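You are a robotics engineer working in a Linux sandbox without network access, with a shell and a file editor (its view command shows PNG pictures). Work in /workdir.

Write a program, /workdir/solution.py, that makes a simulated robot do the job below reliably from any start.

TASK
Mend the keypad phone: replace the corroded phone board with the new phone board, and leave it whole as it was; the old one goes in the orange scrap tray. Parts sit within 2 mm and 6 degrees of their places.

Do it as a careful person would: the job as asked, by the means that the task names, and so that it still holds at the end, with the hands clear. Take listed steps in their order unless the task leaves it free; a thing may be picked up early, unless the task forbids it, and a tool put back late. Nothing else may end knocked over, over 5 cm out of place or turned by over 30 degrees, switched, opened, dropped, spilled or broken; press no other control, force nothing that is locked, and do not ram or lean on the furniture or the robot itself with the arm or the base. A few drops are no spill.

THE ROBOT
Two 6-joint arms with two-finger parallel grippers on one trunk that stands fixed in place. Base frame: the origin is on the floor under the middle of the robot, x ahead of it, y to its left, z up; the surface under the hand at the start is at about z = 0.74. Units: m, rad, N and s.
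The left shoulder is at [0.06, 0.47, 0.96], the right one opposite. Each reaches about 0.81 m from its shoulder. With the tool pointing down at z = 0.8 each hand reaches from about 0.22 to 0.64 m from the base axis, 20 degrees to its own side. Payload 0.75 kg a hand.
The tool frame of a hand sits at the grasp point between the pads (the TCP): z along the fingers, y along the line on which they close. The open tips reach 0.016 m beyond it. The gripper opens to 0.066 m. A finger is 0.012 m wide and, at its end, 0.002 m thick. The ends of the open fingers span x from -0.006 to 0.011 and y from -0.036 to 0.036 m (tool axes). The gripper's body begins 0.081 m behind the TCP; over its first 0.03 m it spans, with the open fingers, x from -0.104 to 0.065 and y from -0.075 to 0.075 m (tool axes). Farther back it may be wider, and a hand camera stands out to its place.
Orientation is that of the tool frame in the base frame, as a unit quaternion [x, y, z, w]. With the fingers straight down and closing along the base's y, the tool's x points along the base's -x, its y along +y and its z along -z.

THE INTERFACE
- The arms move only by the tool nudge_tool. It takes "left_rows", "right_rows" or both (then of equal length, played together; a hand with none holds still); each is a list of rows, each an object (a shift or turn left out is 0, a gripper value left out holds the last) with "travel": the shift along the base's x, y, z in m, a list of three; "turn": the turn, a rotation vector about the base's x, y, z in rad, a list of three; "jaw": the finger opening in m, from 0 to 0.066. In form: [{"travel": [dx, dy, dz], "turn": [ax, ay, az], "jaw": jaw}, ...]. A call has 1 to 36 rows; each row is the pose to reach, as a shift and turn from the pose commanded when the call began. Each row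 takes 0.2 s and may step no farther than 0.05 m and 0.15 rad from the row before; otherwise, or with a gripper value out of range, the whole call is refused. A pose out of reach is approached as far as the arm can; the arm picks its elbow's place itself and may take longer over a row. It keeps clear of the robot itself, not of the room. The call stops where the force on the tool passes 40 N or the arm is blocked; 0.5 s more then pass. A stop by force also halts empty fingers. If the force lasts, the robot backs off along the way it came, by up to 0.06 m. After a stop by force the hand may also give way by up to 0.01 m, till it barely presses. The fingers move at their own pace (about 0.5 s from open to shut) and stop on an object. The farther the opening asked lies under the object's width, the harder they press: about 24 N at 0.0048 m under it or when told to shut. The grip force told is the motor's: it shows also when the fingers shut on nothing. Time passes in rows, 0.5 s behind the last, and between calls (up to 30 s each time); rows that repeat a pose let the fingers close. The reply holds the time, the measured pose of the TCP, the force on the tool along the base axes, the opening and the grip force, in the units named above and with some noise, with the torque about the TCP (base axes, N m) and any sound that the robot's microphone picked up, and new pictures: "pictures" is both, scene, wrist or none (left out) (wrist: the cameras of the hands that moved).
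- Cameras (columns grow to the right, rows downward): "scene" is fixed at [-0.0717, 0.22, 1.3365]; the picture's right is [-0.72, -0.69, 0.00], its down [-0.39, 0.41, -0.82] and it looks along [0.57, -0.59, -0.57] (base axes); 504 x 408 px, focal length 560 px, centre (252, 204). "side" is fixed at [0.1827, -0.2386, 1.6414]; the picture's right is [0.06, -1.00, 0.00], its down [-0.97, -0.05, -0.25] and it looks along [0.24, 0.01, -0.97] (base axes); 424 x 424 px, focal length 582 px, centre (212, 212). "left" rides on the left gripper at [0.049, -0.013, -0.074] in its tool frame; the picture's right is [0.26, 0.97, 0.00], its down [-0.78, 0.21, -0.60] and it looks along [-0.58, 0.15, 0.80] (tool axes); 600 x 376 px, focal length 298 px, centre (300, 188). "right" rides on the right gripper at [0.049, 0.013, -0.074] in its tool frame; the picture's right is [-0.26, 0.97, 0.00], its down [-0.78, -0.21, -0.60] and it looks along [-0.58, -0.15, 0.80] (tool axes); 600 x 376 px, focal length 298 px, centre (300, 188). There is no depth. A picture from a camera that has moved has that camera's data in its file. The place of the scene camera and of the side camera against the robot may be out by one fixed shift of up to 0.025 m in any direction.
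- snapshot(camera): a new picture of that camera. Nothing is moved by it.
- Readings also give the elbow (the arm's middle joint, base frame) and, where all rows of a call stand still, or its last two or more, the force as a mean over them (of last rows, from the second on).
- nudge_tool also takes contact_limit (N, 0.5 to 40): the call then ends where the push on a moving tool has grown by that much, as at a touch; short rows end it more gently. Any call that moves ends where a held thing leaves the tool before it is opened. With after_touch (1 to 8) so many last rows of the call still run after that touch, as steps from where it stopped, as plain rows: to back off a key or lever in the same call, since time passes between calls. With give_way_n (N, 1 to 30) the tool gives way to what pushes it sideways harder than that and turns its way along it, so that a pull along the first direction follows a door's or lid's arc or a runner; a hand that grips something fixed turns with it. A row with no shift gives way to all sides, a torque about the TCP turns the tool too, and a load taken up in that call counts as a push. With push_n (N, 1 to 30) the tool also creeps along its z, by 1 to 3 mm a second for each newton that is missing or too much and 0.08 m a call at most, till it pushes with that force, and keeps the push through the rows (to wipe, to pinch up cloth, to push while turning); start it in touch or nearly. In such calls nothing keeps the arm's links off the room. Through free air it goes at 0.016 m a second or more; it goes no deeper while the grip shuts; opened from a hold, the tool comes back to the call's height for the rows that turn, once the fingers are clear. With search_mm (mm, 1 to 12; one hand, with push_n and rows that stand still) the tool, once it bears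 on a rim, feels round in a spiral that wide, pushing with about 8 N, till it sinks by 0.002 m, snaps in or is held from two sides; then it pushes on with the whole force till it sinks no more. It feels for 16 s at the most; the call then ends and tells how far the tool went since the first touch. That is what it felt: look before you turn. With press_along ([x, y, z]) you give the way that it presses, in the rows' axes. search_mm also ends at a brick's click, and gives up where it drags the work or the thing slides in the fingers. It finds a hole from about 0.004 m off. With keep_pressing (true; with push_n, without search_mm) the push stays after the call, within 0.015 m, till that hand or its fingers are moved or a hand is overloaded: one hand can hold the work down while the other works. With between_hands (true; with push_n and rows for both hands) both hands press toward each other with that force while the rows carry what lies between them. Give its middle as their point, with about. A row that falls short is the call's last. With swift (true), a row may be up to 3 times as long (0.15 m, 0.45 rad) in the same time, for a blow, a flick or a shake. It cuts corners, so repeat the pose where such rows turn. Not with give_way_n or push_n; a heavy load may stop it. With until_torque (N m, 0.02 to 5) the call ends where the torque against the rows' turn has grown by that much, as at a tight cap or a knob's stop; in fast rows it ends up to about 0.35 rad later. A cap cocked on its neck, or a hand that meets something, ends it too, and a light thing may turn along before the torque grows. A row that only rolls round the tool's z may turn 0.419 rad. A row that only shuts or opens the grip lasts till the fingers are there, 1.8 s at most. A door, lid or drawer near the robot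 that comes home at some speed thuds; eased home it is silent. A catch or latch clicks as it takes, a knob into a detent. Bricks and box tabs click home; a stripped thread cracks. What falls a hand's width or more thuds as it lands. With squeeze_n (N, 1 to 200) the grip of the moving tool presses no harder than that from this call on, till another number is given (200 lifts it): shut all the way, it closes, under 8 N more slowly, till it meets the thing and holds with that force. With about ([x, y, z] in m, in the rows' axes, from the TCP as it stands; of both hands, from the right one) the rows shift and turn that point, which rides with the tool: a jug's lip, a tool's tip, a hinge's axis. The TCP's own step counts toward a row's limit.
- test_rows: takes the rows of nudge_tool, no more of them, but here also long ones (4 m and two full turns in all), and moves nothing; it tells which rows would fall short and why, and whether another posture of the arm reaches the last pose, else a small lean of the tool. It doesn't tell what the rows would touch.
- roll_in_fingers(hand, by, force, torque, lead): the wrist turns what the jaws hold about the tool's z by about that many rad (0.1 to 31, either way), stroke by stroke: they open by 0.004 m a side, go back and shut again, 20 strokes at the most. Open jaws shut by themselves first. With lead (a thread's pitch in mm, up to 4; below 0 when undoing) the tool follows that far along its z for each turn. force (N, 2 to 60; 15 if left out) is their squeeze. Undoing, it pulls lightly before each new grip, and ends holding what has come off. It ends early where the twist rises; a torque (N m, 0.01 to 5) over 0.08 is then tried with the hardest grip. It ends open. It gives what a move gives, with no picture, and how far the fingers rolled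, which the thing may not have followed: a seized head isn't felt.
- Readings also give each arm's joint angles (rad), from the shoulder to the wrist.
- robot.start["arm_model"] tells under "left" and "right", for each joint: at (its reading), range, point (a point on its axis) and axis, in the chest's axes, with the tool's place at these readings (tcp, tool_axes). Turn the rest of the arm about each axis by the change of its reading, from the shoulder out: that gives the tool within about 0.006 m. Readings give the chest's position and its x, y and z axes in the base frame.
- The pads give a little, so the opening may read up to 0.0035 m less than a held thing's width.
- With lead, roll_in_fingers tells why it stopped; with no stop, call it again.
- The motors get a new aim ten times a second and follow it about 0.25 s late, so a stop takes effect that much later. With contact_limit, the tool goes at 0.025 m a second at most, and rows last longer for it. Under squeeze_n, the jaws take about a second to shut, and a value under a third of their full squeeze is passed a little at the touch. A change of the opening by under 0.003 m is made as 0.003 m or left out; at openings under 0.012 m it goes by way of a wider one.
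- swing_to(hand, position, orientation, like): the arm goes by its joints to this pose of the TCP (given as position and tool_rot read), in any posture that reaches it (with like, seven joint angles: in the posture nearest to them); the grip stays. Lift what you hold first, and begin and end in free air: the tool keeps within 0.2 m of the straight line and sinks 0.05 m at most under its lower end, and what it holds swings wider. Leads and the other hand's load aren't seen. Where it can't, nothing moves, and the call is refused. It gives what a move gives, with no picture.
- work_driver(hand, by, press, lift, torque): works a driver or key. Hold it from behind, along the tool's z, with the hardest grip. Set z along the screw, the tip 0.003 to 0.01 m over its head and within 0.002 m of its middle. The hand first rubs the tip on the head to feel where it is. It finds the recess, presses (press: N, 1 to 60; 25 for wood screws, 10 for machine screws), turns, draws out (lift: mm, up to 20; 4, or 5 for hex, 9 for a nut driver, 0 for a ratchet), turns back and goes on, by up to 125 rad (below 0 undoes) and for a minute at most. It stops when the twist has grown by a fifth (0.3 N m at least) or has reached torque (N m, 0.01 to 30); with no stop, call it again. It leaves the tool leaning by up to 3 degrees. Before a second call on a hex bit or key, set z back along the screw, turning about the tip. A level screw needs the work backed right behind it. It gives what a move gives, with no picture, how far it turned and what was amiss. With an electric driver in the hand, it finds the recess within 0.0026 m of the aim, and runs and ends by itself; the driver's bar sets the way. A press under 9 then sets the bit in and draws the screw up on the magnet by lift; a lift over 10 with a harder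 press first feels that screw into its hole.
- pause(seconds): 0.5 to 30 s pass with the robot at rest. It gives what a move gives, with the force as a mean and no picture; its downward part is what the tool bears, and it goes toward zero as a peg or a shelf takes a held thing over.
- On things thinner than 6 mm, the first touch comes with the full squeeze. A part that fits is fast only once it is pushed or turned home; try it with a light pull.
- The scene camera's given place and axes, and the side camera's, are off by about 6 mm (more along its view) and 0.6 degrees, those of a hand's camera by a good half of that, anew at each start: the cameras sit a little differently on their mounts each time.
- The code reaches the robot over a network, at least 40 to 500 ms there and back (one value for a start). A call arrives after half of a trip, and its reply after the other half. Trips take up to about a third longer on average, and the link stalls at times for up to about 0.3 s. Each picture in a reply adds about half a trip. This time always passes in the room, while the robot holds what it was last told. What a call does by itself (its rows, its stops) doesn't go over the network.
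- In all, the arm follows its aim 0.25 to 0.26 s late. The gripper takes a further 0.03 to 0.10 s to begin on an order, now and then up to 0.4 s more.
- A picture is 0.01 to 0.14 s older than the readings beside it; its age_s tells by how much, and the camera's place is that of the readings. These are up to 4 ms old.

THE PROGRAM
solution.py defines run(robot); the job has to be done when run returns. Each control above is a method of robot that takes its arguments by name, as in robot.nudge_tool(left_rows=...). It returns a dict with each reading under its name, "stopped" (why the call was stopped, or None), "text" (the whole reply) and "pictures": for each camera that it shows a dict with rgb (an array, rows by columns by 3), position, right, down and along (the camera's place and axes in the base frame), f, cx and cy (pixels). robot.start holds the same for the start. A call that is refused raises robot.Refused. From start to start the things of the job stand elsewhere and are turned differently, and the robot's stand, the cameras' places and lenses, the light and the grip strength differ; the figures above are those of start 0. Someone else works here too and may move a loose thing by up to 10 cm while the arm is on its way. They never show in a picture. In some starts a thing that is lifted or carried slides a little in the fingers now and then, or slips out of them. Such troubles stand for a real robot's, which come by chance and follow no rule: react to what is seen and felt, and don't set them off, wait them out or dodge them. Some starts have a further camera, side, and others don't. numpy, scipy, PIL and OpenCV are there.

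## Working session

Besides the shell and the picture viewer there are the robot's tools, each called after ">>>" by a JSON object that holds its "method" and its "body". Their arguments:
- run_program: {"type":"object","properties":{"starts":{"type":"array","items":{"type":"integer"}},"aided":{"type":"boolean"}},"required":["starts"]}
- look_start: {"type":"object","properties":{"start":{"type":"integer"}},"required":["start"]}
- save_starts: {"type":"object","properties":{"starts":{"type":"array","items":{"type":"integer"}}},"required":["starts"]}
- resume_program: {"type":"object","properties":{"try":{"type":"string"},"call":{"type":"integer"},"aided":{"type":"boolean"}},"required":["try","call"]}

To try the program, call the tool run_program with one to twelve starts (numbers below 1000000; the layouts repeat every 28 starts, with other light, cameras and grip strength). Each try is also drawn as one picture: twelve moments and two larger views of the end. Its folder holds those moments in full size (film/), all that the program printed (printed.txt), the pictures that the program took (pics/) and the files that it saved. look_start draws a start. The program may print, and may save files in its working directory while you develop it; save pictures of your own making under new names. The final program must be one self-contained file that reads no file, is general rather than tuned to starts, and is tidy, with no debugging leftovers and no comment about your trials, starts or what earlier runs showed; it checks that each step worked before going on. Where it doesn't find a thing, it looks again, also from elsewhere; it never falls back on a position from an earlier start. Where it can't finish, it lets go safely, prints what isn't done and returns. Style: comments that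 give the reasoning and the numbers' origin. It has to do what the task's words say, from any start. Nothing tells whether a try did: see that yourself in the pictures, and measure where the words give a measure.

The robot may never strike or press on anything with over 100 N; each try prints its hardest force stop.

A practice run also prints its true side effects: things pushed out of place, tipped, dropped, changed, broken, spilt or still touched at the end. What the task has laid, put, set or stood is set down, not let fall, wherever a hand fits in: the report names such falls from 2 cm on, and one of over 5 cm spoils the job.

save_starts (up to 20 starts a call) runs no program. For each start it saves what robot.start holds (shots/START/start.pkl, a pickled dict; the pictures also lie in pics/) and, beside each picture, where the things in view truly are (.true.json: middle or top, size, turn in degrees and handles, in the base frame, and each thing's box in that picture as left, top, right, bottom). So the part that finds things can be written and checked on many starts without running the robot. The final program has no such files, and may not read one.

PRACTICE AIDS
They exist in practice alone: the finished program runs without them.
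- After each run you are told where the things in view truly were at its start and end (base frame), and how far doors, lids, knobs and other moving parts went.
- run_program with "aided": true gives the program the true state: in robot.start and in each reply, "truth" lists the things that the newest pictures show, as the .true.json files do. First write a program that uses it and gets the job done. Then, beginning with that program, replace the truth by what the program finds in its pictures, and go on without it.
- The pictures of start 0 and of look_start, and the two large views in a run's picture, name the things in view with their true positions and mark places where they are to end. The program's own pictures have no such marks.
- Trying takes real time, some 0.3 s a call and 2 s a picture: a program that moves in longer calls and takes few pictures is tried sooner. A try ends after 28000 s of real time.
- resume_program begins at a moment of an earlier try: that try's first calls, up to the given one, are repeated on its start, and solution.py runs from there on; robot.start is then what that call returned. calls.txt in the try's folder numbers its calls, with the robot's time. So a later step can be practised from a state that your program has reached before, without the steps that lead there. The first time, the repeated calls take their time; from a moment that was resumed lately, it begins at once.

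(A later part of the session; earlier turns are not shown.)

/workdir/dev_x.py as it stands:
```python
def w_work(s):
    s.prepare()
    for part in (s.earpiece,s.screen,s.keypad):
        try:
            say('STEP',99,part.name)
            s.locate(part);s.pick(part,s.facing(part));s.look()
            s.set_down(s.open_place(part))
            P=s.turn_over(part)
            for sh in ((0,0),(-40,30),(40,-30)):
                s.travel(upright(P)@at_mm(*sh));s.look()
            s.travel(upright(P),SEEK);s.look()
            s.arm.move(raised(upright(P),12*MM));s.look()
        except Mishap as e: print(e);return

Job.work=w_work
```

View /workdir/view/a.png

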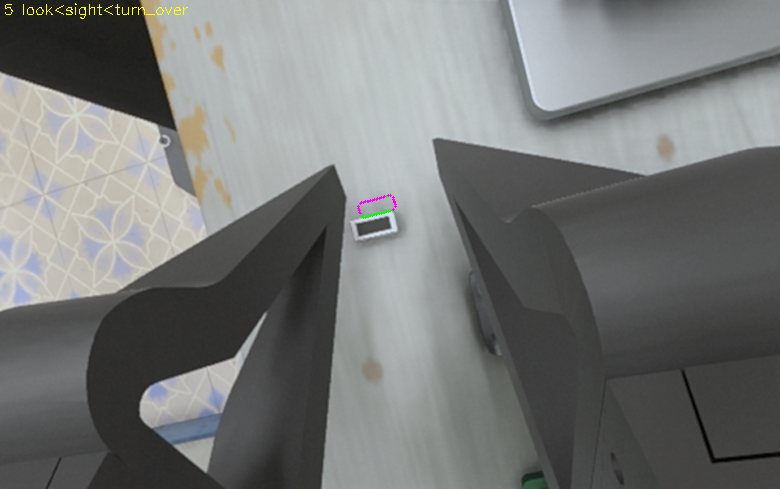

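```bash
cd /workdir && ls && wc -l src/*.py dev_run.py dev_x.py && cat build.sh && cat src/geom.py src/arm.py
```

```text
__pycache__
build.sh
dev_base.py
dev_ctl.py
dev_run.py
dev_x.py
dev_x1.py
dev_x2.py
dev_x3.py
dev_x4.py
dev_x5.py
dev_x6.py
pics
runs
shots
solution.py
src
src_v1
src_v2
src_v3
start0
tools
view
  266 src/arm.py
  130 src/bench.py
  295 src/geom.py
  682 src/job.py
  239 src/models.py
   56 src/models0.py
  152 dev_run.py
   15 dev_x.py
 1835 total
#!/bin/bash
cd /workdir
cat src/geom.py src/arm.py src/models.py src/bench.py src/job.py dev_run.py > solution.py
[ -n "$1" ] && echo "$1" >> solution.py
python3 -m py_compile solution.py && python3 -m pyflakes solution.py 2>/dev/null | head
import copy
import functools
import math

import cv2
import numpy as np
from scipy import ndimage, special
from scipy.spatial.transform import Rotation

MM = 0.001
DEG = math.pi / 180


# ---------------------------------------------------------------- frames
# A pose is a 4 x 4 matrix. "a_b" is frame b as seen from frame a.

def pose(shift=(0, 0, 0), turn=(0, 0, 0)):
    """The pose with this origin and this rotation vector."""
    out = np.eye(4)
    out[:3, :3] = Rotation.from_rotvec(turn).as_matrix()
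    out[:3, 3] = shift
    return out


def at_mm(x=0.0, y=0.0, z=0.0, yaw=0.0):
    return pose((x * MM, y * MM, z * MM), (0, 0, yaw))


def inv(a_b):
    out = np.eye(4)
    out[:3, :3] = a_b[:3, :3].T
    out[:3, 3] = -a_b[:3, :3].T @ a_b[:3, 3]
    return out


def carry(a_b, points):
    return np.asarray(points) @ a_b[:3, :3].T + a_b[:3, 3]


def turn_of(a_b):
    return Rotation.from_matrix(a_b[:3, :3]).as_rotvec()


def yaw_of(a_b):
    return math.atan2(a_b[1, 0], a_b[0, 0])


def six(a_b):
    return np.r_[a_b[:3, 3], turn_of(a_b)]


def spread(xy, z, tilt, yaw):
    """Standard deviations of a pose in its own axes, from mm and degrees."""
    return np.array([xy * MM, xy * MM, z * MM, tilt * DEG, tilt * DEG, yaw * DEG])


# ---------------------------------------------------------------- edge models
# Colour weights: the weighted sum of r, g, b is higher inside an outline than
# outside. Differences of channels ignore shadows and glare on grey things.
RED = (1.0, -0.5, -0.5)
PURPLE = (0.3, -1.0, 0.7)
GOLD = (0.6, 0.4, -1.0)
GREEN = (-0.6, 1.0, -0.4)
BLUE = (-1.0, 0.2, 0.8)
ORANGE = (1.0, 0.0, -1.0)
LIGHT = (1 / 3, 1 / 3, 1 / 3)
DARK = (-1 / 3, -1 / 3, -1 / 3)
EITHER = (0.3, 0.4, 0.3)  # for bare metal, which is lighter or darker as the lamp falls

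# An edge model is an array with a row for each sample point: place (3),
# outward normal (3), depth of the wall under the edge, colour weights (3),
# direction of the edge (3).
PLACE, NORMAL, WALL, COLOUR, RUN = slice(0, 3), slice(3, 6), 6, slice(7, 10), slice(10, 13)
ONLY_FAR = -1.0  # as a wall depth: use the edge only where its wall is hidden


def edge_rows(points, normals, z, colour, wall):
    n = len(points)
    normals = np.c_[normals, np.zeros(n)]
    return np.c_[np.asarray(points) * MM, np.full(n, z * MM), normals, np.full(n, wall * MM),
                 np.tile(colour, (n, 1)), np.cross((0, 0, 1), normals)]


def slanted(a, b, outward, colour, count):
    """An edge between two points in space (mm)."""
    a, b = np.array(a, float) * MM, np.array(b, float) * MM
    points = a + np.outer((np.arange(count) + 0.5) / count, b - a)
    rest = np.r_[outward, 0, colour, (b - a) / np.linalg.norm(b - a)]
    return np.c_[points, np.tile(rest, (count, 1))]


def line(a, b, z, colour, wall=0.0, step=1.5):
    """A level edge from a to b (mm), with the coloured side on its left."""
    a, b = np.array(a, float), np.array(b, float)
    length = np.linalg.norm(b - a)
    n = max(2, round(length / step))
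    points = a + np.outer((np.arange(n) + 0.5) / n, b - a)
    normal = np.array([b[1] - a[1], a[0] - b[0]]) / length
    return edge_rows(points, np.tile(normal, (n, 1)), z, colour, wall)


def box(x0, x1, y0, y1, z, colour, wall=0.0, corner=0.7, step=1.5, sides="NRFL", hole=False):
    """The straight sides (Near, Right, Far, Left) of a rectangle or of a hole."""
    c = corner
    ends = {"N": ((x0, y1 - c), (x0, y0 + c)), "R": ((x0 + c, y0), (x1 - c, y0)),
            "F": ((x1, y0 + c), (x1, y1 - c)), "L": ((x1 - c, y1), (x0 + c, y1))}
    order = -1 if hole else 1
    return np.vstack([line(*ends[s][::order], z, colour, wall, step) for s in sides])


def ring(x, y, radius, z, colour, wall=0.0, count=10, hole=False):
    angle = np.arange(count) * 2 * math.pi / count
    out = np.c_[np.cos(angle), np.sin(angle)]
    return edge_rows((x, y) + radius * out, -out if hole else out, z, colour, wall)


def moved(edges, a_b):
    out = edges.copy()
    out[:, PLACE] = carry(a_b, edges[:, PLACE])
    for columns in (NORMAL, RUN):
        out[:, columns] = edges[:, columns] @ a_b[:3, :3].T
    return out


def outlines_from(eye, edges):
    """Where the model's colours end as seen from this point, and which points count."""
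    place = edges[:, PLACE].copy()
    sight = eye - place
    facing = np.sum(sight * edges[:, NORMAL], 1) / np.linalg.norm(sight, axis=1)
    # A wall that faces the camera carries the colour down to its foot.
    place[:, 2] -= np.where(facing > 0, np.maximum(edges[:, WALL], 0), 0)
    return place, (edges[:, WALL] >= 0) | (facing < 0.03)


# ---------------------------------------------------------------- pictures

class View:
    """One picture, and a mask of what the fingers and their load hide in it."""

    def __init__(self, picture):
        self.rgb = np.array(picture["rgb"], np.float32)
        self.f = picture["f"]
        self.centre = np.array([picture["cx"], picture["cy"]])
        self.hidden = np.zeros(self.rgb.shape[:2], np.uint8)

    def project(self, points):
        return self.centre + self.f * points[..., :2] / np.maximum(points[..., 2:], 1e-3)

    def sample(self, pixels, image=None):
        """Values at these places; the middle of the first pixel is (0.5, 0.5)."""
        grid = (pixels - 0.5).astype(np.float32)
        return cv2.remap(self.rgb if image is None else image, grid[..., 0], grid[..., 1],
                         cv2.INTER_LINEAR, borderMode=cv2.BORDER_REPLICATE)

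    def shows(self, pixels):
        rows, columns = self.hidden.shape
        u, v = np.floor(pixels).astype(int).T
        inside = (u >= 3) & (u < columns - 3) & (v >= 3) & (v < rows - 3)
        return inside & (self.hidden[v.clip(0, rows - 1), u.clip(0, columns - 1)] == 0)

    def outline(self, points, margin=3):
        """Mask of the convex hull of points that are given in the camera's frame."""
        mask = np.zeros_like(self.hidden)
        pixels = np.round(self.project(points).clip(-4000, 4000)).astype(np.int32)
        hull = cv2.convexHull(pixels)
        cv2.fillConvexPoly(mask, hull, 1)
        if margin:
            cv2.polylines(mask, [hull], True, 1, 2 * margin)
        return mask

    def from_above(self, cam_plane, half, cell):
        """A square of a plane as seen from above (rows along x), and where it shows."""
        ticks = np.arange(-half, half + 1) * cell
        grid = np.stack([*np.meshgrid(ticks, ticks, indexing="ij"), np.zeros((len(ticks),) * 2)], -1)
        pixels = self.project(carry(cam_plane, grid)).clip(-9, 9999)
        blur = 0.4 * cell * self.f / np.linalg.norm(cam_plane[:3, 3])
        picture = self.sample(pixels, cv2.GaussianBlur(self.rgb, (0, 0), blur))
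        return picture, self.shows(pixels.reshape(-1, 2)).reshape(grid.shape[:2])

    def search(self, edges, guess, span, turn, cell, count=4):
        """The best matches of a level model within span and turn of the guess."""
        level = np.median(edges[:, 2])
        edges = edges[::math.ceil(len(edges) / 160)]
        radius = np.linalg.norm(edges[:, :2], axis=1).max()
        reach, rim = math.ceil(span / cell), math.ceil((radius + 0.03) / cell)
        picture, shown = self.from_above(guess @ pose((0, 0, level)), reach + rim, cell)
        shown = cv2.erode(shown.astype(np.float32), np.ones((3, 3)))

        @functools.cache
        def response(colour, sector):
            """Near 1 by an edge of this colour and direction, near 0 in clutter."""
            signal = picture @ np.array(colour, np.float32)
            dx, dy = (cv2.Sobel(signal, -1, k, 1 - k, scale=-1 / 8) for k in (0, 1))
            cos, sin = math.cos(sector * math.pi / 8), math.sin(sector * math.pi / 8)
            fall = dx * cos + dy * sin
            fall = (abs(fall) if colour == EITHER else fall) - abs(dy * cos - dx * sin)
            edge = cv2.dilate(((fall - 1) / 6).clip(0, 1) * shown, np.ones((3, 3)))
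            return (cv2.blur(edge, (3, 3)) - 0.7 * cv2.blur(edge, (17, 17))) * shown

        eye = inv(guess)[:3, 3]
        size = 2 * reach + 1
        best, best_yaw = np.full((size, size), -1.0), np.zeros((size, size))
        for yaw in np.linspace(-turn, turn, 2 * math.ceil(turn * radius / cell / 2) + 1):
            turned = moved(edges, at_mm(yaw=yaw))
            place, usable = outlines_from(eye, turned)
            # Each point is carried along its line of sight into the rectified plane.
            flat = eye[:2] + (place - eye)[:, :2] * ((eye[2] - level) / (eye[2] - place[:, 2:]))
            corners = rim + np.round(flat / cell).astype(int).clip(-rim, rim)
            sectors = np.round(np.arctan2(turned[:, 4], turned[:, 3]) * 8 / math.pi) % 16
            total, seen = np.zeros((2, size, size), np.float32)
            for k in np.flatnonzero(usable):
                window = tuple(slice(c, c + size) for c in corners[k])
                total += response(tuple(turned[k, COLOUR]), sectors[k])[window]
                seen += shown[window]
            score = total / (0.6 * seen + 0.4 * usable.sum())
            best_yaw[score > best] = yaw
            best = np.maximum(best, score)
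        matches = []
        for _ in range(count):
            i, j = np.unravel_index(best.argmax(), best.shape)
            shift = ((i - reach) * cell, (j - reach) * cell, 0)
            matches.append(guess @ pose(shift, (0, 0, best_yaw[i, j])))
            best[max(i - 4, 0):i + 5, max(j - 4, 0):j + 5] = -1
        return matches

    def find_edges(self, edges, cam_thing, reach):
        """Seek each visible model point along its normal, within reach pixels.

        Gives the indices of the visible points, their places, their normals in
        the picture, the found places along these normals and the contrasts.
        """
        place, usable = outlines_from(inv(cam_thing)[:3, 3], edges)
        in_cam = carry(cam_thing, place)
        pixel = self.project(in_cam)
        index = np.flatnonzero(usable & (in_cam[:, 2] > 0.02) & self.shows(pixel))
        place, pixel, normal3 = place[index], pixel[index], edges[index, NORMAL]
        if len(index) == 0:
            return index, place, pixel, np.zeros(0), np.zeros(0)
        tangent = self.project(carry(cam_thing, place + 1e-4 * edges[index, RUN])) - pixel
        tangent /= np.linalg.norm(tangent, axis=1, keepdims=True)
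        normal = tangent[:, ::-1] * (1, -1)
        outward = self.project(carry(cam_thing, place + 1e-4 * normal3)) - pixel
        normal *= np.sign(np.sum(normal * outward, 1, keepdims=True))
        steps = np.arange(-reach - 3, reach + 3.01, 0.5)
        lines = pixel[:, None] + steps[:, None] * normal[:, None]
        rgb = sum(self.sample(lines + k * tangent[:, None]) for k in (-1, 0, 1)) / 3
        signal = np.einsum("nsc,nc->ns", rgb, edges[index, COLOUR])
        # The fall of the signal per pixel, smoothed over about the lens's blur.
        fall = -2 * ndimage.gaussian_filter1d(signal, 1.4, axis=1, order=1, mode="nearest")
        either = np.all(edges[index, COLOUR] == EITHER, 1)
        fall[either] = abs(fall[either])
        peak = (fall[:, 1:-1] >= fall[:, :-2]) & (fall[:, 1:-1] > fall[:, 2:])
        near = np.exp(-0.5 * (steps[1:-1] / (0.7 * reach)) ** 2) * (abs(steps[1:-1]) <= reach)
        merit = np.sqrt(fall[:, 1:-1].clip(0)) * peak * near
        best = merit.argmax(1) + 1
        rows = np.arange(len(index))
        before, top, after = (fall[rows, best + k] for k in (-1, 0, 1))
        bend = np.minimum(before - 2 * top + after, -1e-6)
        offset = steps[best] + 0.25 * ((before - after) / bend).clip(-1, 1)
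        contrast = np.where(merit.max(1) > 0, top, 0)
        return index, place, normal, np.sum(normal * pixel, 1) + offset, contrast

    def fit(self, edges, guess, doubt, reaches=(8, 5, 3, 2, 2)):
        """Fit a model's pose in the camera's frame; guess and doubt are the prior."""
        cam_thing = guess
        prior = np.diag(1 / doubt ** 2)
        for reach in reaches:
            index, place, normal, found, contrast = self.find_edges(edges, cam_thing, reach)
            if len(index) < 8:
                return Fit(cam_thing, 0, len(index), doubt)
            # Grain gives falls of up to about 1.5 grey levels per pixel.
            trust = ((contrast - 1.5) / 4).clip(0, 1)
            for scale in np.geomspace(reach, max(0.5, reach / 5), 4):
                in_cam = carry(cam_thing, place)
                miss = found - np.sum(normal * self.project(in_cam), 1)
                push = self.f / in_cam[:, 2:] * np.c_[
                    normal, -np.sum(normal * in_cam[:, :2], 1) / in_cam[:, 2]]
                push = push @ cam_thing[:3, :3]
                jacobian = np.c_[push, np.cross(place, push)]
                # Neighbouring points err alike, so each counts as good to 1 pixel.
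                weight = trust / (1 + (miss / scale) ** 2) ** 2
                information = jacobian.T @ (weight[:, None] * jacobian) + prior
                pull = jacobian.T @ (weight * miss) - prior @ six(inv(guess) @ cam_thing)
                step = np.linalg.solve(information, pull)
                cam_thing = cam_thing @ pose(step[:3], step[3:])
        hits = int(np.sum((abs(miss) < 1.0) & (trust > 0.3)))
        return Fit(cam_thing, hits, len(index), np.sqrt(np.diag(np.linalg.inv(information))))


class Fit:
    """A fitted pose, how many of the visible model points agree, and its doubt."""

    def __init__(self, cam_thing, hits, visible, doubt):
        self.pose, self.hits, self.doubt = cam_thing, hits, doubt
        self.share = hits / max(visible, 1)


# ---------------------------------------------------------------- the arm
# The hand frame has its origin between the ends of the fingers. With the
# fingers down its axes are the base's: x ahead, y along the jaws, z up.
TOOL_HAND = pose((0.0035, 0, 0.016), (0, math.pi, 0))
OPEN = 0.066
JOINTS = [0, 1, 3, 4, 5, 6]  # the third of the seven readings is no real joint
LIFT, ELBOW, ROLL = 1, 2, 5

# Friction holds each joint until its aim is this far away (rad), and each new
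# aim scatters by the second amount; both come from stepping single joints.
STICTION = np.array([2.55, 0, 0, 2.9, 2.6, 3.0]) * 1e-3
SCATTER = np.array([1.5, 2.8, 3.3, 2.4, 3.1, 3.0]) * 1e-3
ENCODER_STEP = 1.53e-3
# The friction and the sag of shoulder and elbow grow with the lever on which the
# hand's weight acts (rad per m); fitted to some hundred moves over the table.
LOADED_STICTION, SAG = 0.027, 0.04


class Mishap(Exception):
    """A step did not work; it may be tried again."""


class Blocked(Mishap):
    """Something is in the way of the fingers."""


def gap(a, b):
    """Shift and turn, in the base's axes, that lead from pose a to pose b."""
    return np.r_[b[:3, 3] - a[:3, 3], turn_of(b @ inv(a))]


def shifted(a, step):
    """Pose a after a shift (and turn) in the base's axes."""
    out = a.copy()
    out[:3, 3] += step[:3]
    if len(step) == 6:
        out[:3, :3] = Rotation.from_rotvec(step[3:]).as_matrix() @ a[:3, :3]
    return out


def raised(a, height):
    return shifted(a, (0, 0, height))


class Arm:
    """The right arm, driven so that the fingers come to rest where they are sent."""

    def __init__(self, robot):
        self.robot = robot
        self.reply = robot.start
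        model, chest = robot.start["arm_model"]["right"], robot.start["chest position"]
        self.zero = np.array(model["at"])[JOINTS]
        self.points = np.array(model["point"])[JOINTS] + chest
        self.axes = np.array(model["axis"])[JOINTS]
        self.limits = np.array(model["range"])[JOINTS]
        axes = Rotation.from_matrix(np.array(model["tool_axes"]).T)
        self.zero_hand = pose(np.add(model["tcp"], chest), axes.as_rotvec()) @ TOOL_HAND
        # The joint angles at which the present command would leave no friction.
        self.aim, self.aim_variance = self.joints(), np.full(6, 1e-4)
        self.sounds = []
        # The turn from the hand's attitude as read to its true one. It comes from
        # errors of the joints, so it is kept in axes that turn with the first one.
        self.lean = Rotation.identity()

    def joints(self):
        return np.array(self.reply["right_joint angles"])[JOINTS]

    def read(self):
        turn = Rotation.from_quat(self.reply["right_tool_rot"]).as_rotvec()
        return pose(self.reply["right_position"], turn) @ TOOL_HAND

    def hand(self):
        return shifted(self.read(), np.r_[0, 0, 0, self.swing().apply(self.lean.as_rotvec())])

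    def swing(self):
        return Rotation.from_rotvec((0, 0, self.joints()[0]))

    def correct(self, turn):
        """Note that the hand is truly turned by this much more, about the base's axes."""
        self.lean = Rotation.from_rotvec(self.swing().inv().apply(turn)) * self.lean

    def width(self):
        return self.reply["right_width"]

    def force(self):
        return np.array(self.reply.get("right_mean force", self.reply["right_ft_force"]))

    def bearing(self):
        """The upward force that the shoulder's lift motor shows, with its friction."""
        lever = self.forward(self.joints())[1][:, LIFT]
        return lever @ np.r_[self.force(), self.reply["right_ft_torque"]] / lever[2]

    def arc(self):
        """The shift of the hand per unit of rise when the lift joint moves alone."""
        lever = self.forward(self.joints())[1][:3, LIFT]
        return lever / lever[2]

    def forward(self, joints):
        """The hand's pose at these joint angles, and its Jacobian."""
        chain, axes, points = np.eye(4), [], []
        for point, axis, angle in zip(self.points, self.axes, joints - self.zero):
            axes.append(chain[:3, :3] @ axis)
            points.append(carry(chain, point))
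            chain = chain @ pose(point, axis * angle) @ pose(-point)
        hand = chain @ self.zero_hand
        return hand, np.r_[np.cross(axes, hand[:3, 3] - np.array(points)).T, np.array(axes).T]

    def stiction(self, joints):
        return STICTION + LOADED_STICTION * abs(self.forward(joints)[1][2])

    def command(self, aim):
        """The pose of the tool that has to be asked for so that it sags to this aim."""
        return self.forward(aim + SAG * self.forward(aim)[1][2])[0] @ inv(TOOL_HAND)

    def inverse(self, goal, joints):
        for _ in range(3):
            hand, jacobian = self.forward(joints)
            joints = joints + np.linalg.solve(jacobian, gap(hand, goal))
        return joints

    def solve(self, goal):
        """The joint angles for a pose, with the wrist's roll within half a turn; None if out of reach."""
        joints, now = self.joints(), self.hand()
        joints[ROLL] -= yaw_of(goal) - yaw_of(now)
        begin, goal = self.forward(joints)[0], shifted(self.forward(self.joints())[0], gap(now, goal))
        for share in (0.25, 0.5, 0.75, 1, 1):
            joints = self.inverse(shifted(begin, share * gap(begin, goal)), joints)
        joints[ROLL] = (joints[ROLL] + math.pi) % (2 * math.pi) - math.pi
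        free = np.all((joints > self.limits[:, 0] + 0.05) & (joints < self.limits[:, 1] - 0.05))
        # With the elbow straighter than 0.7 rad the hand no longer follows well.
        if free and joints[ELBOW] > 0.7 and np.linalg.norm(gap(self.forward(joints)[0], goal)) < 1 * MM:
            return joints
        return None

    def within_reach(self, goal):
        """The pose itself or, if it is too far, the same with the wrist leaning in."""
        inward = np.cross(goal[:3, 3] - self.points[0], (0, 0, 1))
        for angle in range(0, 33, 2):
            leaning = shifted(goal, np.r_[0, 0, 0, angle * DEG * inward / np.linalg.norm(inward)])
            if self.solve(leaning) is not None:
                return leaning
        raise Mishap("the hand does not reach its goal")

    def roll_to(self, angle):
        """Turn the last joint alone; it cannot pass the half turn, so no short cut."""
        step = np.eye(6)[ROLL] * (angle - self.aim[ROLL]) / 2
        count = math.ceil(abs(step[ROLL]) / 0.14)
        for _ in range(2):
            self.send([self.aim + step * (k + 1) / count for k in (*range(count), count - 1)])

    def send(self, aims, jaw=None, touching=False, **options):
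        """Play these joint aims as rows, and update the estimate of the aim."""
        before, origin = self.joints(), self.command(self.aim)
        rows = []
        for aim in aims:
            step = gap(origin, self.command(aim))
            rows.append({"travel": step[:3].tolist(), "turn": step[3:].tolist()})
            if jaw is not None:
                rows[-1]["jaw"] = float(np.clip(jaw, 0, OPEN))
        self.reply = self.robot.nudge_tool(right_rows=rows, pictures="none", **options)
        if self.reply.get("heard"):
            self.sounds.append(self.reply["heard"])
        # A long move changes the sag by about 0.4 % of its length.
        self.aim_variance += 2e-4 ** 2 + (0.004 * np.linalg.norm(aims[-1] - self.aim)) ** 2
        self.aim = aims[-1]
        if self.reply["stopped"] or "out of reach" in self.reply["text"]:
            self.aim, self.aim_variance = self.joints(), np.full(6, 1e-4)
        elif not touching:
            self.learn_aim(self.joints() - before)
        if self.reply["stopped"]:
            raise Blocked("a move was " + self.reply["stopped"])

    def learn_aim(self, went):
        """A Kalman filter for each joint's aim.

        A joint that moved trails its aim by its stiction. One that stood still
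        only tells that its aim is no farther than that, which cuts off the
        tail of the estimate.
        """
        slack, moved = self.aim - self.joints(), abs(went) > ENCODER_STEP / 2
        side = np.sign(np.where(moved, went, slack))
        sigma = np.sqrt(self.aim_variance + (1.35 * SCATTER) ** 2)
        excess = (side * slack - self.stiction(self.joints()) - ~moved * ENCODER_STEP / 2) / sigma
        tail = math.sqrt(2 / math.pi) / special.erfcx(excess.clip(-20) / math.sqrt(2))
        self.aim = self.aim - side * np.where(moved, excess, tail) * self.aim_variance / sigma
        self.aim_variance *= 1 - np.where(moved, 1, tail * (tail - excess)) * self.aim_variance / sigma ** 2

    def path(self, goal, pace):
        """Joint aims along a straight line, each leading its joint by the stiction."""
        step = gap(self.hand(), goal)
        joints = self.joints()
        begin = self.forward(joints)[0]
        count = math.ceil(max(np.linalg.norm(step[:3]) / pace, np.linalg.norm(step[3:]) / 0.08, 1))
        count = min(count, 32)
        aims = []
        for k in range(1, count + 1):
            last, joints = joints, self.inverse(shifted(begin, step * k / count), joints)
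            lead = ((joints - last) * count / SCATTER / 2).clip(-1, 1)
            aims.append(joints + lead * self.stiction(joints))
        return aims

    def move(self, goal, pace=0.025, **options):
        aims = self.path(goal, pace)
        self.send(aims + aims[-1:] * 2, **options)

    def settle(self, goal, xy=0.5 * MM, z=1.5 * MM, turn=0.6 * DEG, along=(0, 0, 1), tries=12):
        """Creep up to a pose, moving only those joints that are worth their scatter.

        The hand may end up to z higher or lower, on the line of direction along.
        """
        scale = np.eye(6)
        scale[:2, 2] = -np.array(along[:2])
        scale /= np.array([xy, xy, z, turn, turn, turn])[:, None]
        for _ in range(tries):
            if self.bearing() > 6:
                raise Blocked("the hand bears on something")
            error = scale @ gap(self.hand(), goal)
            if np.all(abs(error) <= 1):
                break
            joints = self.joints()
            jacobian = scale @ self.forward(joints)[1]
            risk = np.sum((0.6 * SCATTER * jacobian) ** 2, 0)
            best = (math.inf, None)
            for code in range(1, 64):
                used = (code >> np.arange(6)) & 1 == 1
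                step = np.zeros(6)
                step[used] = np.linalg.lstsq(jacobian[:, used], error, rcond=None)[0]
                cost = np.sum((error - jacobian @ step) ** 2) + risk[used].sum()
                best = min(best, (cost, step), key=lambda pair: pair[0])
            step = best[1]
            self.send([joints + step + np.sign(step) * (self.stiction(joints) - 0.7 * SCATTER)] * 2)

    def sink(self, depth):
        """Aim this far under the hand by the lift joint alone.

        Friction holds the other joints, so the hand keeps to one known arc.
        """
        aim = self.joints()
        step = -depth / self.forward(aim)[1][2, LIFT]
        aim[LIFT] += step + np.sign(step) * self.stiction(aim)[LIFT]
        self.send([aim] * 3, touching=True)

    def deepen(self, depth):
        """Lower the aim farther along that arc."""
        step = -depth / self.forward(self.aim)[1][2, LIFT]
        self.send([self.aim + step * np.eye(6)[LIFT]] * 3, touching=True)

    def press(self, depth):
        """Lower the aim straight down; on something firm each mm adds about 1.6 N."""
        self.send([self.inverse(raised(self.forward(self.aim)[0], -depth), self.aim)] * 3, touching=True)

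    def slide(self, shift):
        """Aim sideways, while the lift joint keeps up its pressure."""
        joints = self.joints()
        step = np.linalg.solve(self.forward(joints)[1], np.r_[shift[:2], 0, 0, 0, 0])
        aim = joints + step + (step / SCATTER).clip(-1, 1) * self.stiction(joints)
        aim[LIFT] = self.aim[LIFT] + step[LIFT]
        self.send([aim] * 3, touching=True)

    def relax(self):
        self.send([self.joints()] * 2, touching=True)

    def jaws(self, opening, **options):
        self.send([self.aim] * 6, jaw=opening, touching=True, **options)
```

```bash
cd /workdir && cat src/models.py
```

```text
# ---------------------------------------------------------------- the things
# All measures are in mm and come from fitting each model to a dozen wrist
# pictures from different sides. The parts are drawn where they sit in the
# phone: x from the middle of the back shell toward the earpiece, z from the table.

# The wrist camera in the hand frame; its true place is measured at each start.
HAND_CAM = pose((-0.04516, 0.01296, 0.0906), (2.0492, 1.5777, 0.5222))


def finger_edges(opening):
    """The end and the two slanting outlines of each finger, in the hand frame."""
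    edges = []
    for side in (1, -1):
        y = side * opening / MM / 2
        far, up_far = np.array([4.75, y, 0]), np.array([3.43, side * 0.91, 10])
        near, up_near = np.array([-5.07, y + side * 2.07, 0]), np.array([-2.1, side * 4.1, 10])
        edges += [slanted((-3.75, y, 0), (3.75, y, 0), (0, -side, -1), DARK, 10),
                  slanted(far + 0.1 * up_far, far + 2 * up_far, (1, 0, -0.3), DARK, 20),
                  slanted(near + 0.1 * up_near, near + 2 * up_near, (-1, 0, -0.3), DARK, 20)]
    return np.vstack(edges)


def finger_corners(opening, side):
    """Points whose hull covers one finger in the wrist picture."""
    y = opening / MM / 2
    corners = [(-4.75, y, 0), (4.75, y, 0), (-5.07, y + 2.1, 0), (4.75, y + 2.1, 0),
               (-16.6, y + 24.6, 55), (23.6, y + 5, 55), (-16.6, y + 3, 55),
               (23.6, y + 60, 55), (-16.6, y + 60, 62)]
    return np.array(corners) * (MM, side * MM, MM)


COVER_WINDOWS = [(7.41, 40.7, 16.25), (-51.32, -10.32, 18.43)]  # from x, to x, half width


def cover_edges():
    edges = [box(-59.46, 59.46, -25.82, 25.82, 45.75, RED, ONLY_FAR, corner=9)]
    for x0, x1, y in COVER_WINDOWS:
        edges.append(box(x0, x1, -y, y, 46.6, RED, ONLY_FAR, corner=1.5, hole=True))
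    return np.vstack(edges)


def keypad_edges():
    """Call keys, ring key, key block, mat, the twelve keys and the two pin holes."""
    top = 46.6
    edges = [box(4.2, 6.25, 7.85, 13.85, top, GREEN, step=0.8, corner=0.5),
             box(4.2, 6.25, -13.85, -7.85, top, RED, step=0.8, corner=0.5),
             box(3.07, 13.1, -4.68, 4.68, top, LIGHT, corner=2.7, step=1),
             box(-23.1, 15.4, -17.25, 17.25, 46.1, DARK, 5.1, corner=3),
             box(-25.8, 25.8, -21.46, 21.46, 41.0, EITHER, ONLY_FAR, corner=4, step=2.5)]
    for x in -1.37 - 5.72 * np.arange(4):
        for y in (-10.64, 0, 10.64):
            edges.append(box(x - 2.43, x + 2.43, y - 4.71, y + 4.71, top, LIGHT, corner=1.5, step=3))
    edges += [ring(22.5, y, 1.86, 41.0, EITHER) for y in (-18, 18)]
    return moved(np.vstack(edges), at_mm(-27))


def screen_edges():
    """White frame, black glass, and the orange strip that tells which end is which."""
    edges = [box(-21, 21, -19, 19, 44.4, LIGHT, ONLY_FAR, corner=1.5),
             box(-15.8, 19.33, -17.3, 17.3, 44.4, DARK, corner=1),
             box(-20.76, -16.6, -11.85, 11.85, 44.4, ORANGE, step=1, sides="NRL")]
    return moved(np.vstack(edges), at_mm(21.8))


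def earpiece_edges():
    """Only the dark grille counts: the frame mirrors what is around it."""
    return moved(box(-2.38, 2.38, -5.92, 5.92, 44.6, DARK, corner=0.5, step=0.6), at_mm(49.9))


def board_edges(clean):
    """Outline, pin holes, the guides of the screen and, if clean, the key contacts."""
    top, metal = 39.0, tuple(-c for c in PURPLE)
    outline = box(-54.15, 55.8, -21.5, 21.5, top, PURPLE, 2, corner=5, step=2, sides="NRL")
    edges = [line((55.8, y), (55.8, y + 9), top, PURPLE, 2) for y in (-17, 8)]
    for x in (4.8, 40.2):
        outline = outline[abs(outline[:, 0] / MM - x) > 4.5]
        edges += [line((x - 2.5 * side, 19.45 * side), (x + 2.5 * side, 19.45 * side), top, metal)
                  for side in (1, -1)]
    edges += [box(x, x + 2.2, -10.9, 10.9, 41, metal, 2, sides="NF") for x in (-1.65, 43.35)]
    edges += [ring(-4.5, y, 1.83, top, PURPLE, count=8, hole=True) for y in (-18, 18)]
    if clean:
        contacts = [(-49.05 + 7.65 * k, y) for k in range(4) for y in (-12.4, 0, 12.4)]
        contacts += [(x, y) for x in (-18.75, -12.3) for y in (-14.45, 14.45)] + [(-15.55, 0)]
        edges += [ring(x, y, 3.02, top, GOLD, count=8) for x, y in contacts]
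    return np.vstack([outline, *edges])


def shell_edges():
    """The back shell with its three gold contacts, and the holder's jaws and plate."""
    edges = [box(-59, 59, -25.57, 25.57, 33.04, DARK, ONLY_FAR, corner=10, step=2, sides="RL"),
             box(-69.83, -60, -14.9, 14.9, 31.68, DARK, ONLY_FAR, corner=1, sides="NRL"),
             box(60, 69.83, -14.9, 14.9, 31.68, DARK, ONLY_FAR, corner=1, sides="FRL"),
             box(-83.25, 83.25, -47.29, 47.29, 11.74, EITHER, ONLY_FAR, corner=8, step=2, sides="RL")]
    for y in (-43, 33):
        edges.append(box(-83.25, 83.25, y, y + 10, 11.74, EITHER, ONLY_FAR, 0, 1, sides="NF"))
    for y in (2.96, 7.44, 11.92):
        edges.append(box(-16.03, -11.89, y - 1.05, y + 1.05, 37.38, (0.5, 0.5, 0), 0, 0.5, 1))
    for quadrant in range(4):
        angle = (np.linspace(15, 75, 4) + 90 * quadrant) * DEG
        out = np.c_[np.cos(angle), np.sin(angle)]
        edges.append(edge_rows(np.sign(out) * (51.35, 17.83) + 7.73 * out, out, 32.87, DARK, ONLY_FAR))
    return np.vstack(edges)


def rest_edges(colour, half):
    """A strip of 30 wide with two rails whose tops are lighter than their sides."""
    edges = [box(1.15 - half, half - 1.15, -14.62, 14.62, 6.5, colour, 6.5, corner=4, step=step, sides=sides)
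             for sides, step in (("RL", 5), ("NF", 1))]
    for y in (-11.84, 7.11):
        edges.append(box(3 - half, half - 3, y, y + 4.73, 12, LIGHT, corner=1, step=5, sides="RL"))
    return np.vstack(edges)


def tray_edges():
    return box(-75, 75, -37.5, 37.5, 21.5, ORANGE, 18.2, corner=9, step=1.5)


def block(x0, x1, y, z0, z1):
    return np.array([(x, side * y, z) for x in (x0, x1) for side in (1, -1) for z in (z0, z1)]) * MM


def patch(x0, x1, y, z):
    """A grid of points on a level face, for sampling its colour."""
    return np.array([(x, w, z) for x in np.linspace(x0, x1, 20) for w in np.linspace(-y, y, 10)]) * MM


def colourless(rgb):
    """The green and the blue rest have the grey one's shape, but over twice this chroma."""
    return np.median(np.ptp(rgb, axis=1) / rgb.max(1).clip(1)) < 0.25


def orange(rgb):
    """Even with a board in it, over a third of the tray's floor shows."""
    return np.mean((rgb[:, 2] < 0.6 * rgb[:, 0]) & (rgb[:, 1] > 1.15 * rgb[:, 2])) > 0.25


def corroded(rgb):
    """Corrosion is pale green and brown; a sound board is purple, with more blue than green."""
    return np.mean(rgb[:, 1] > rgb[:, 2] + 3) > 0.15


def framed(rgb):
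    """Half of the points lie on the earpiece's frame, which is 2 to 6 times as light as its grille."""
    dark, light = np.percentile(rgb.mean(1), (25, 62))
    return light > 1.75 * dark and colourless(rgb[rgb.mean(1) >= light])


def plain(rgb):
    """The backs of the parts are of one light grey."""
    low, high = np.percentile(rgb.mean(1), (5, 95))
    return colourless(rgb) and low > max(0.7 * high, 70)


class Thing:
    """Something to be seen. Its own frame lies at origin in the frame it is drawn in.

    tint: points and a test of their colours, for things that share their shape.
    """

    def __init__(self, name, edges, extent, origin=(0, 0, 0), tint=None):
        self.name = name
        self.seat = at_mm(*origin)
        self.edges = moved(edges, inv(self.seat))
        self.corners = carry(inv(self.seat), block(*extent))
        self.bottom, self.top = self.corners[:, 2].min(), self.corners[:, 2].max()
        self.small = np.ptp(self.corners, axis=0).max() < 20 * MM
        self.tint = tint and (carry(inv(self.seat), tint[0]), tint[1])
        self.pose = None
        self.least_share = 0.66  # right fits agree in 0.8 to 1 of their points, wrong ones in under 0.6
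        self.load = {}  # the parts that lie on it, lowest first, and where


class Part(Thing):
    """A part of the phone. Its own frame lies at grip, where the finger ends take it.

    holds: the usual grip, then others for where a fall has left no room for it. Each is
    a shift along x and y (mm), the jaws' turn (degrees) and what they meet (mm).
    squeeze: how hard the jaws hold (N).
    guides: how far above its seat the part meets its pins, tabs or rim (mm).
    proud: how high its highest corner may read over its seat (mm). Seated parts
    read up to 1 mm, the cover 1.9; caught on a guide they read 0.6 more at least.
    slack: how much lower the finger ends may reach before they land on something (mm).
    facing: the hand's turn against the part. With half a turn, the 0.104 m of
    the gripper's body point to the robot, clear of the leaflet behind the work.
    """

    def __init__(self, name, edges, extent, grip, holds, squeeze, guides=0, proud=0, slack=0, facing=0, tint=None):
        super().__init__(name, edges, extent, grip, tint)
        self.guides, self.proud, self.slack = np.array([guides, proud, slack]) * MM
        self.holds, self.squeeze, self.facing = holds, squeeze, facing
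        self.windows = []
        self.tumbled = []  # the same part as it looks when it lies on another face
        self.use_hold(0)

    def use_hold(self, number):
        self.hold_number = number
        x, y, turn, width = self.holds[number % len(self.holds)]
        self.hold, self.width = at_mm(x, y, yaw=turn * DEG), width * MM


def blank(name, length, width, height, bevel=0.0):
    """A part that lies with a blank face up. Each side of the face gets 20 points, so all four have to show."""
    x, y = length / 2 - bevel, width / 2 - bevel
    edges = [box(-x, x, -y, y, height, EITHER, corner=0.2 * min(x, y), step=(2 * half - 0.4 * min(x, y)) / 20, sides=sides)
             for half, sides in ((y, "NF"), (x, "RL"))]
    holds = [(0, 0, 0, width)] + [(0, side * (width / 2 - 8), 90, length) for side in (0, 1, -1)]
    part = Part(name, np.vstack(edges), (-length / 2, length / 2, width / 2, 0, height), (0, 0, 2.8), holds, 10,
                tint=(patch(-0.7 * x, 0.7 * x, 0.7 * y, height), plain))
    part.least_share = 0.8
    return part


def make_parts():
    """The old board, the new board, the screen, the earpiece, the keypad and the cover."""
    boards = [Part(name, board_edges(clean), (-54.3, 55.7, 21.5, 36, 41), grip=(-4.5, 0, 36.5),
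                   holds=[(x, 0, 0, 43) for x in (0, -25, 30)], squeeze=24, guides=4.5, proud=1.7, slack=2,
                   facing=math.pi, tint=(patch(6, 38, 14, 39), lambda rgb, clean=clean: corroded(rgb) != clean))
              for name, clean in (("old board", False), ("new board", True))]
    screen = Part("screen", screen_edges(), (0.8, 42.8, 19, 39, 44.4), grip=(21.8, 0, 40.6),
                  holds=[(0, 0, 0, 38)] + [(0, y, 90, 42) for y in (0, 11, -11)],
                  squeeze=15, guides=1.5, proud=1.2, slack=2.1, facing=math.pi)
    screen.least_share = 0.6  # the lamp's glare on the glass hides up to a quarter of the points
    screen.tumbled = [blank("overturned screen", 42, 38, 5.4)]
    frame = box(46.9, 52.9, -6.6, 6.6, 44.6, LIGHT, corner=0, step=0.19)[:, PLACE]
    earpiece = Part("earpiece", earpiece_edges(), (45.9, 53.9, 8, 39, 44.6), grip=(50.7, 0, 41.8),
                    holds=[(0, 0, 0, 16), (-0.8, 0, 90, 8)], squeeze=10, guides=2, proud=1.2, slack=1.6,
                    facing=math.pi, tint=(np.r_[frame, patch(48.5, 51.3, 5, 44.6)], framed))
    earpiece.least_share = 0.85  # the grille's long sides alone make 0.75 of its points, and any dark stripe has those
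    earpiece.tumbled = [blank("overturned earpiece", 8, 16, 5.6, 0.5), blank("tipped earpiece", 5.6, 16, 8, 0.5)]
    keypad = Part("keypad", keypad_edges(), (-52.8, -1.2, 21.5, 39, 46.6), grip=(-29, 0, 42.9),
                  holds=[(0, 0, 0, 34.8)] + [(-1.85, y, 90, 38.5) for y in (0, 9, -9)],
                  squeeze=15, guides=3, proud=1.4, slack=1.6)
    keypad.tumbled = [blank("overturned keypad", 51.6, 43, 7.6)]
    cover = Part("front cover", cover_edges(), (-59.5, 59.5, 25.9, 34.2, 46.6), grip=(0, 0, 39.5),
                 holds=[(x, 0, 0, 51.8) for x in (0, -25, 25)], squeeze=24, guides=3, proud=2.3, slack=4)
    cover.windows = [carry(inv(cover.seat), block(*window, 44.6, 46.6)) for window in COVER_WINDOWS]
    return *boards, screen, earpiece, keypad, cover
```

```bash
cd /workdir && cat src/bench.py
```

```text
# ---------------------------------------------------------------- seeing
TABLE = 0.74


def uncovered(edges, eye, blocks):
    """The model points that none of these upright blocks hides from the eye."""
    sight = eye - edges[:, PLACE]
    keep = np.ones(len(edges), bool)
    for corners in blocks:
        low, high = corners.min(0), corners.max(0)
        for z in (low[2], high[2]):
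            rise = (z - edges[:, 2]).clip(0)[:, None]
            crossing = edges[:, :2] + sight[:, :2] * rise / sight[:, 2:]
            inside = np.all((crossing > low[:2] - 0.5 * MM) & (crossing < high[:2] + 0.5 * MM), 1)
            keep &= ~(inside & (edges[:, 2] < high[2] - 0.1 * MM))
    return edges[keep]


class Eyes:
    """Measures the things with the wrist camera.

    The readings are off by some mm and degrees, but steadily so around any one
    posture. So each thing is measured anew, against the hand, before it is used.
    """

    def __init__(self, robot):
        self.robot, self.arm = robot, Arm(robot)
        self.hand_cam = HAND_CAM
        self.gain = None
        self.view = None
        self.held, self.hand_part = None, None

    def camera(self):
        return self.arm.hand() @ self.hand_cam

    def look(self):
        """A new picture, with the fingers and their load masked and the table's grey made 140."""
        self.view = view = View(self.robot.snapshot(camera="right")["pictures"]["right"])
        for side in (1, -1):
            corners = finger_corners(self.arm.width(), side)
            view.hidden |= view.outline(carry(inv(self.hand_cam), corners))
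        if self.gain is None:
            self.gain = 140 / np.median(view.rgb[view.hidden == 0], axis=0)
        view.rgb *= self.gain
        if self.held:
            self.check_hold()

    def measure_mount(self):
        """Fit the outlines of the fingers, which tell the camera's place on the hand."""
        bare = copy.copy(self.view)
        bare.hidden = np.zeros_like(bare.hidden)
        return bare.fit(finger_edges(self.arm.width()), inv(HAND_CAM), spread(3, 3.5, 0.25, 0.25),
                        reaches=(25, 16, 10, 6, 3, 2, 2))

    def accepts(self, thing, fit, span):
        """A wide search meets more chance likenesses, so it asks for more."""
        if fit.hits < 25 or fit.share < max(thing.least_share, 0.76 * (span > 0.05)):
            return False
        if span > 0.05 and isinstance(thing, Part) and fit.hits < 0.45 * len(thing.edges):
            return False
        if not thing.tint or span < (0.05 if isinstance(thing, Part) else 0.01):
            return True
        points, test = thing.tint
        pixels = self.view.project(carry(fit.pose, points))
        pixels = pixels[self.view.shows(pixels)]
        return len(pixels) < 40 or test(self.view.sample(pixels[None])[0])

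    def match(self, thing, edges, guess, doubt, span=0.0, turn=0.0):
        """The best fit of a model near a guess, or within span and turn of it, if any."""
        view, cam_guess = self.view, inv(self.camera()) @ guess
        if thing.small:
            # It does not show its tilt, and its size gives its height only to about 5 mm.
            height = 20 * MM if doubt[2] > 5 * MM else 0.05 * MM
            doubt = np.r_[doubt[:2], height, 0.1 * DEG, 0.1 * DEG, doubt[5]]
        fits = [view.fit(edges, cam_guess, doubt, reaches=(6, 4, 3, 2, 2))]
        if span:
            pixel = np.linalg.norm(cam_guess[:3, 3]) / view.f
            starts = view.search(edges, cam_guess, span, turn, max(1.5 * pixel, span / 130))
            fits += [view.fit(edges, start, doubt) for start in starts]
        fits = [fit for fit in fits if self.accepts(thing, fit, span)]
        return max(fits, key=lambda fit: fit.hits * fit.share, default=None)

    def edges_of(self, thing, without=()):
        """What shows of a thing and of the parts on it; those named in without only hide."""
        eye = (inv(thing.pose) @ self.camera())[:3, 3]
        layers = [(thing, np.eye(4)), *thing.load.items()]
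        blocks = [carry(spot, layer.corners) for layer, spot in layers]
        return np.vstack([uncovered(moved(layer.edges, spot), eye, blocks[k + 1:])
                          for k, (layer, spot) in enumerate(layers) if layer not in without])

    def measure(self, thing, doubt, span=0.0, turn=0.0, without=()):
        """Update a thing's pose from the newest picture; tells whether it was seen."""
        fit = self.match(thing, self.edges_of(thing, without), thing.pose, doubt, span, turn)
        if fit:
            thing.pose = self.camera() @ fit.pose
        return fit is not None

    def level_by(self, thing):
        """What stands level shows how the hand truly leans."""
        seen = inv(self.camera()) @ thing.pose
        self.arm.correct(np.cross(thing.pose[:3, 2], (0, 0, 1)))
        thing.pose = self.camera() @ seen

    def grips(self, part):
        """The pads give by about 0.8 mm; on anything else the jaws stop farther off."""
        return -2.5 * MM < self.arm.width() - part.width < 1.2 * MM

    def check_hold(self):
        """Measure how the held part lies in the fingers, and mask it in the view."""
        part, view = self.held, self.view
        if not self.grips(part):
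            raise Mishap(f"the {part.name} is not between the fingers")
        guess = self.arm.hand() @ self.hand_part
        fit = self.match(part, part.edges, guess, spread(1, 0.5, 1, 1))
        if not fit or fit.share < 0.8:
            # It may have slid. Glare costs points too, so another pose has to be clearly better.
            other = self.match(part, part.edges, guess, spread(3, 3, 6, 3), 15 * MM, 6 * DEG)
            if other and (not fit or other.hits > 1.12 * fit.hits):
                fit = other
        if not fit:
            raise Mishap(f"the {part.name} is not seen in the fingers")
        self.hand_part = self.hand_cam @ fit.pose
        part.pose = self.arm.hand() @ self.hand_part
        mask = view.outline(carry(fit.pose, part.corners), margin=2)
        for window in part.windows:
            upper, lower = (view.outline(carry(fit.pose, window[k::2]), 0) for k in (0, 1))
            mask &= 1 - cv2.erode(upper & lower, np.ones((5, 5)))
        view.hidden |= mask
```

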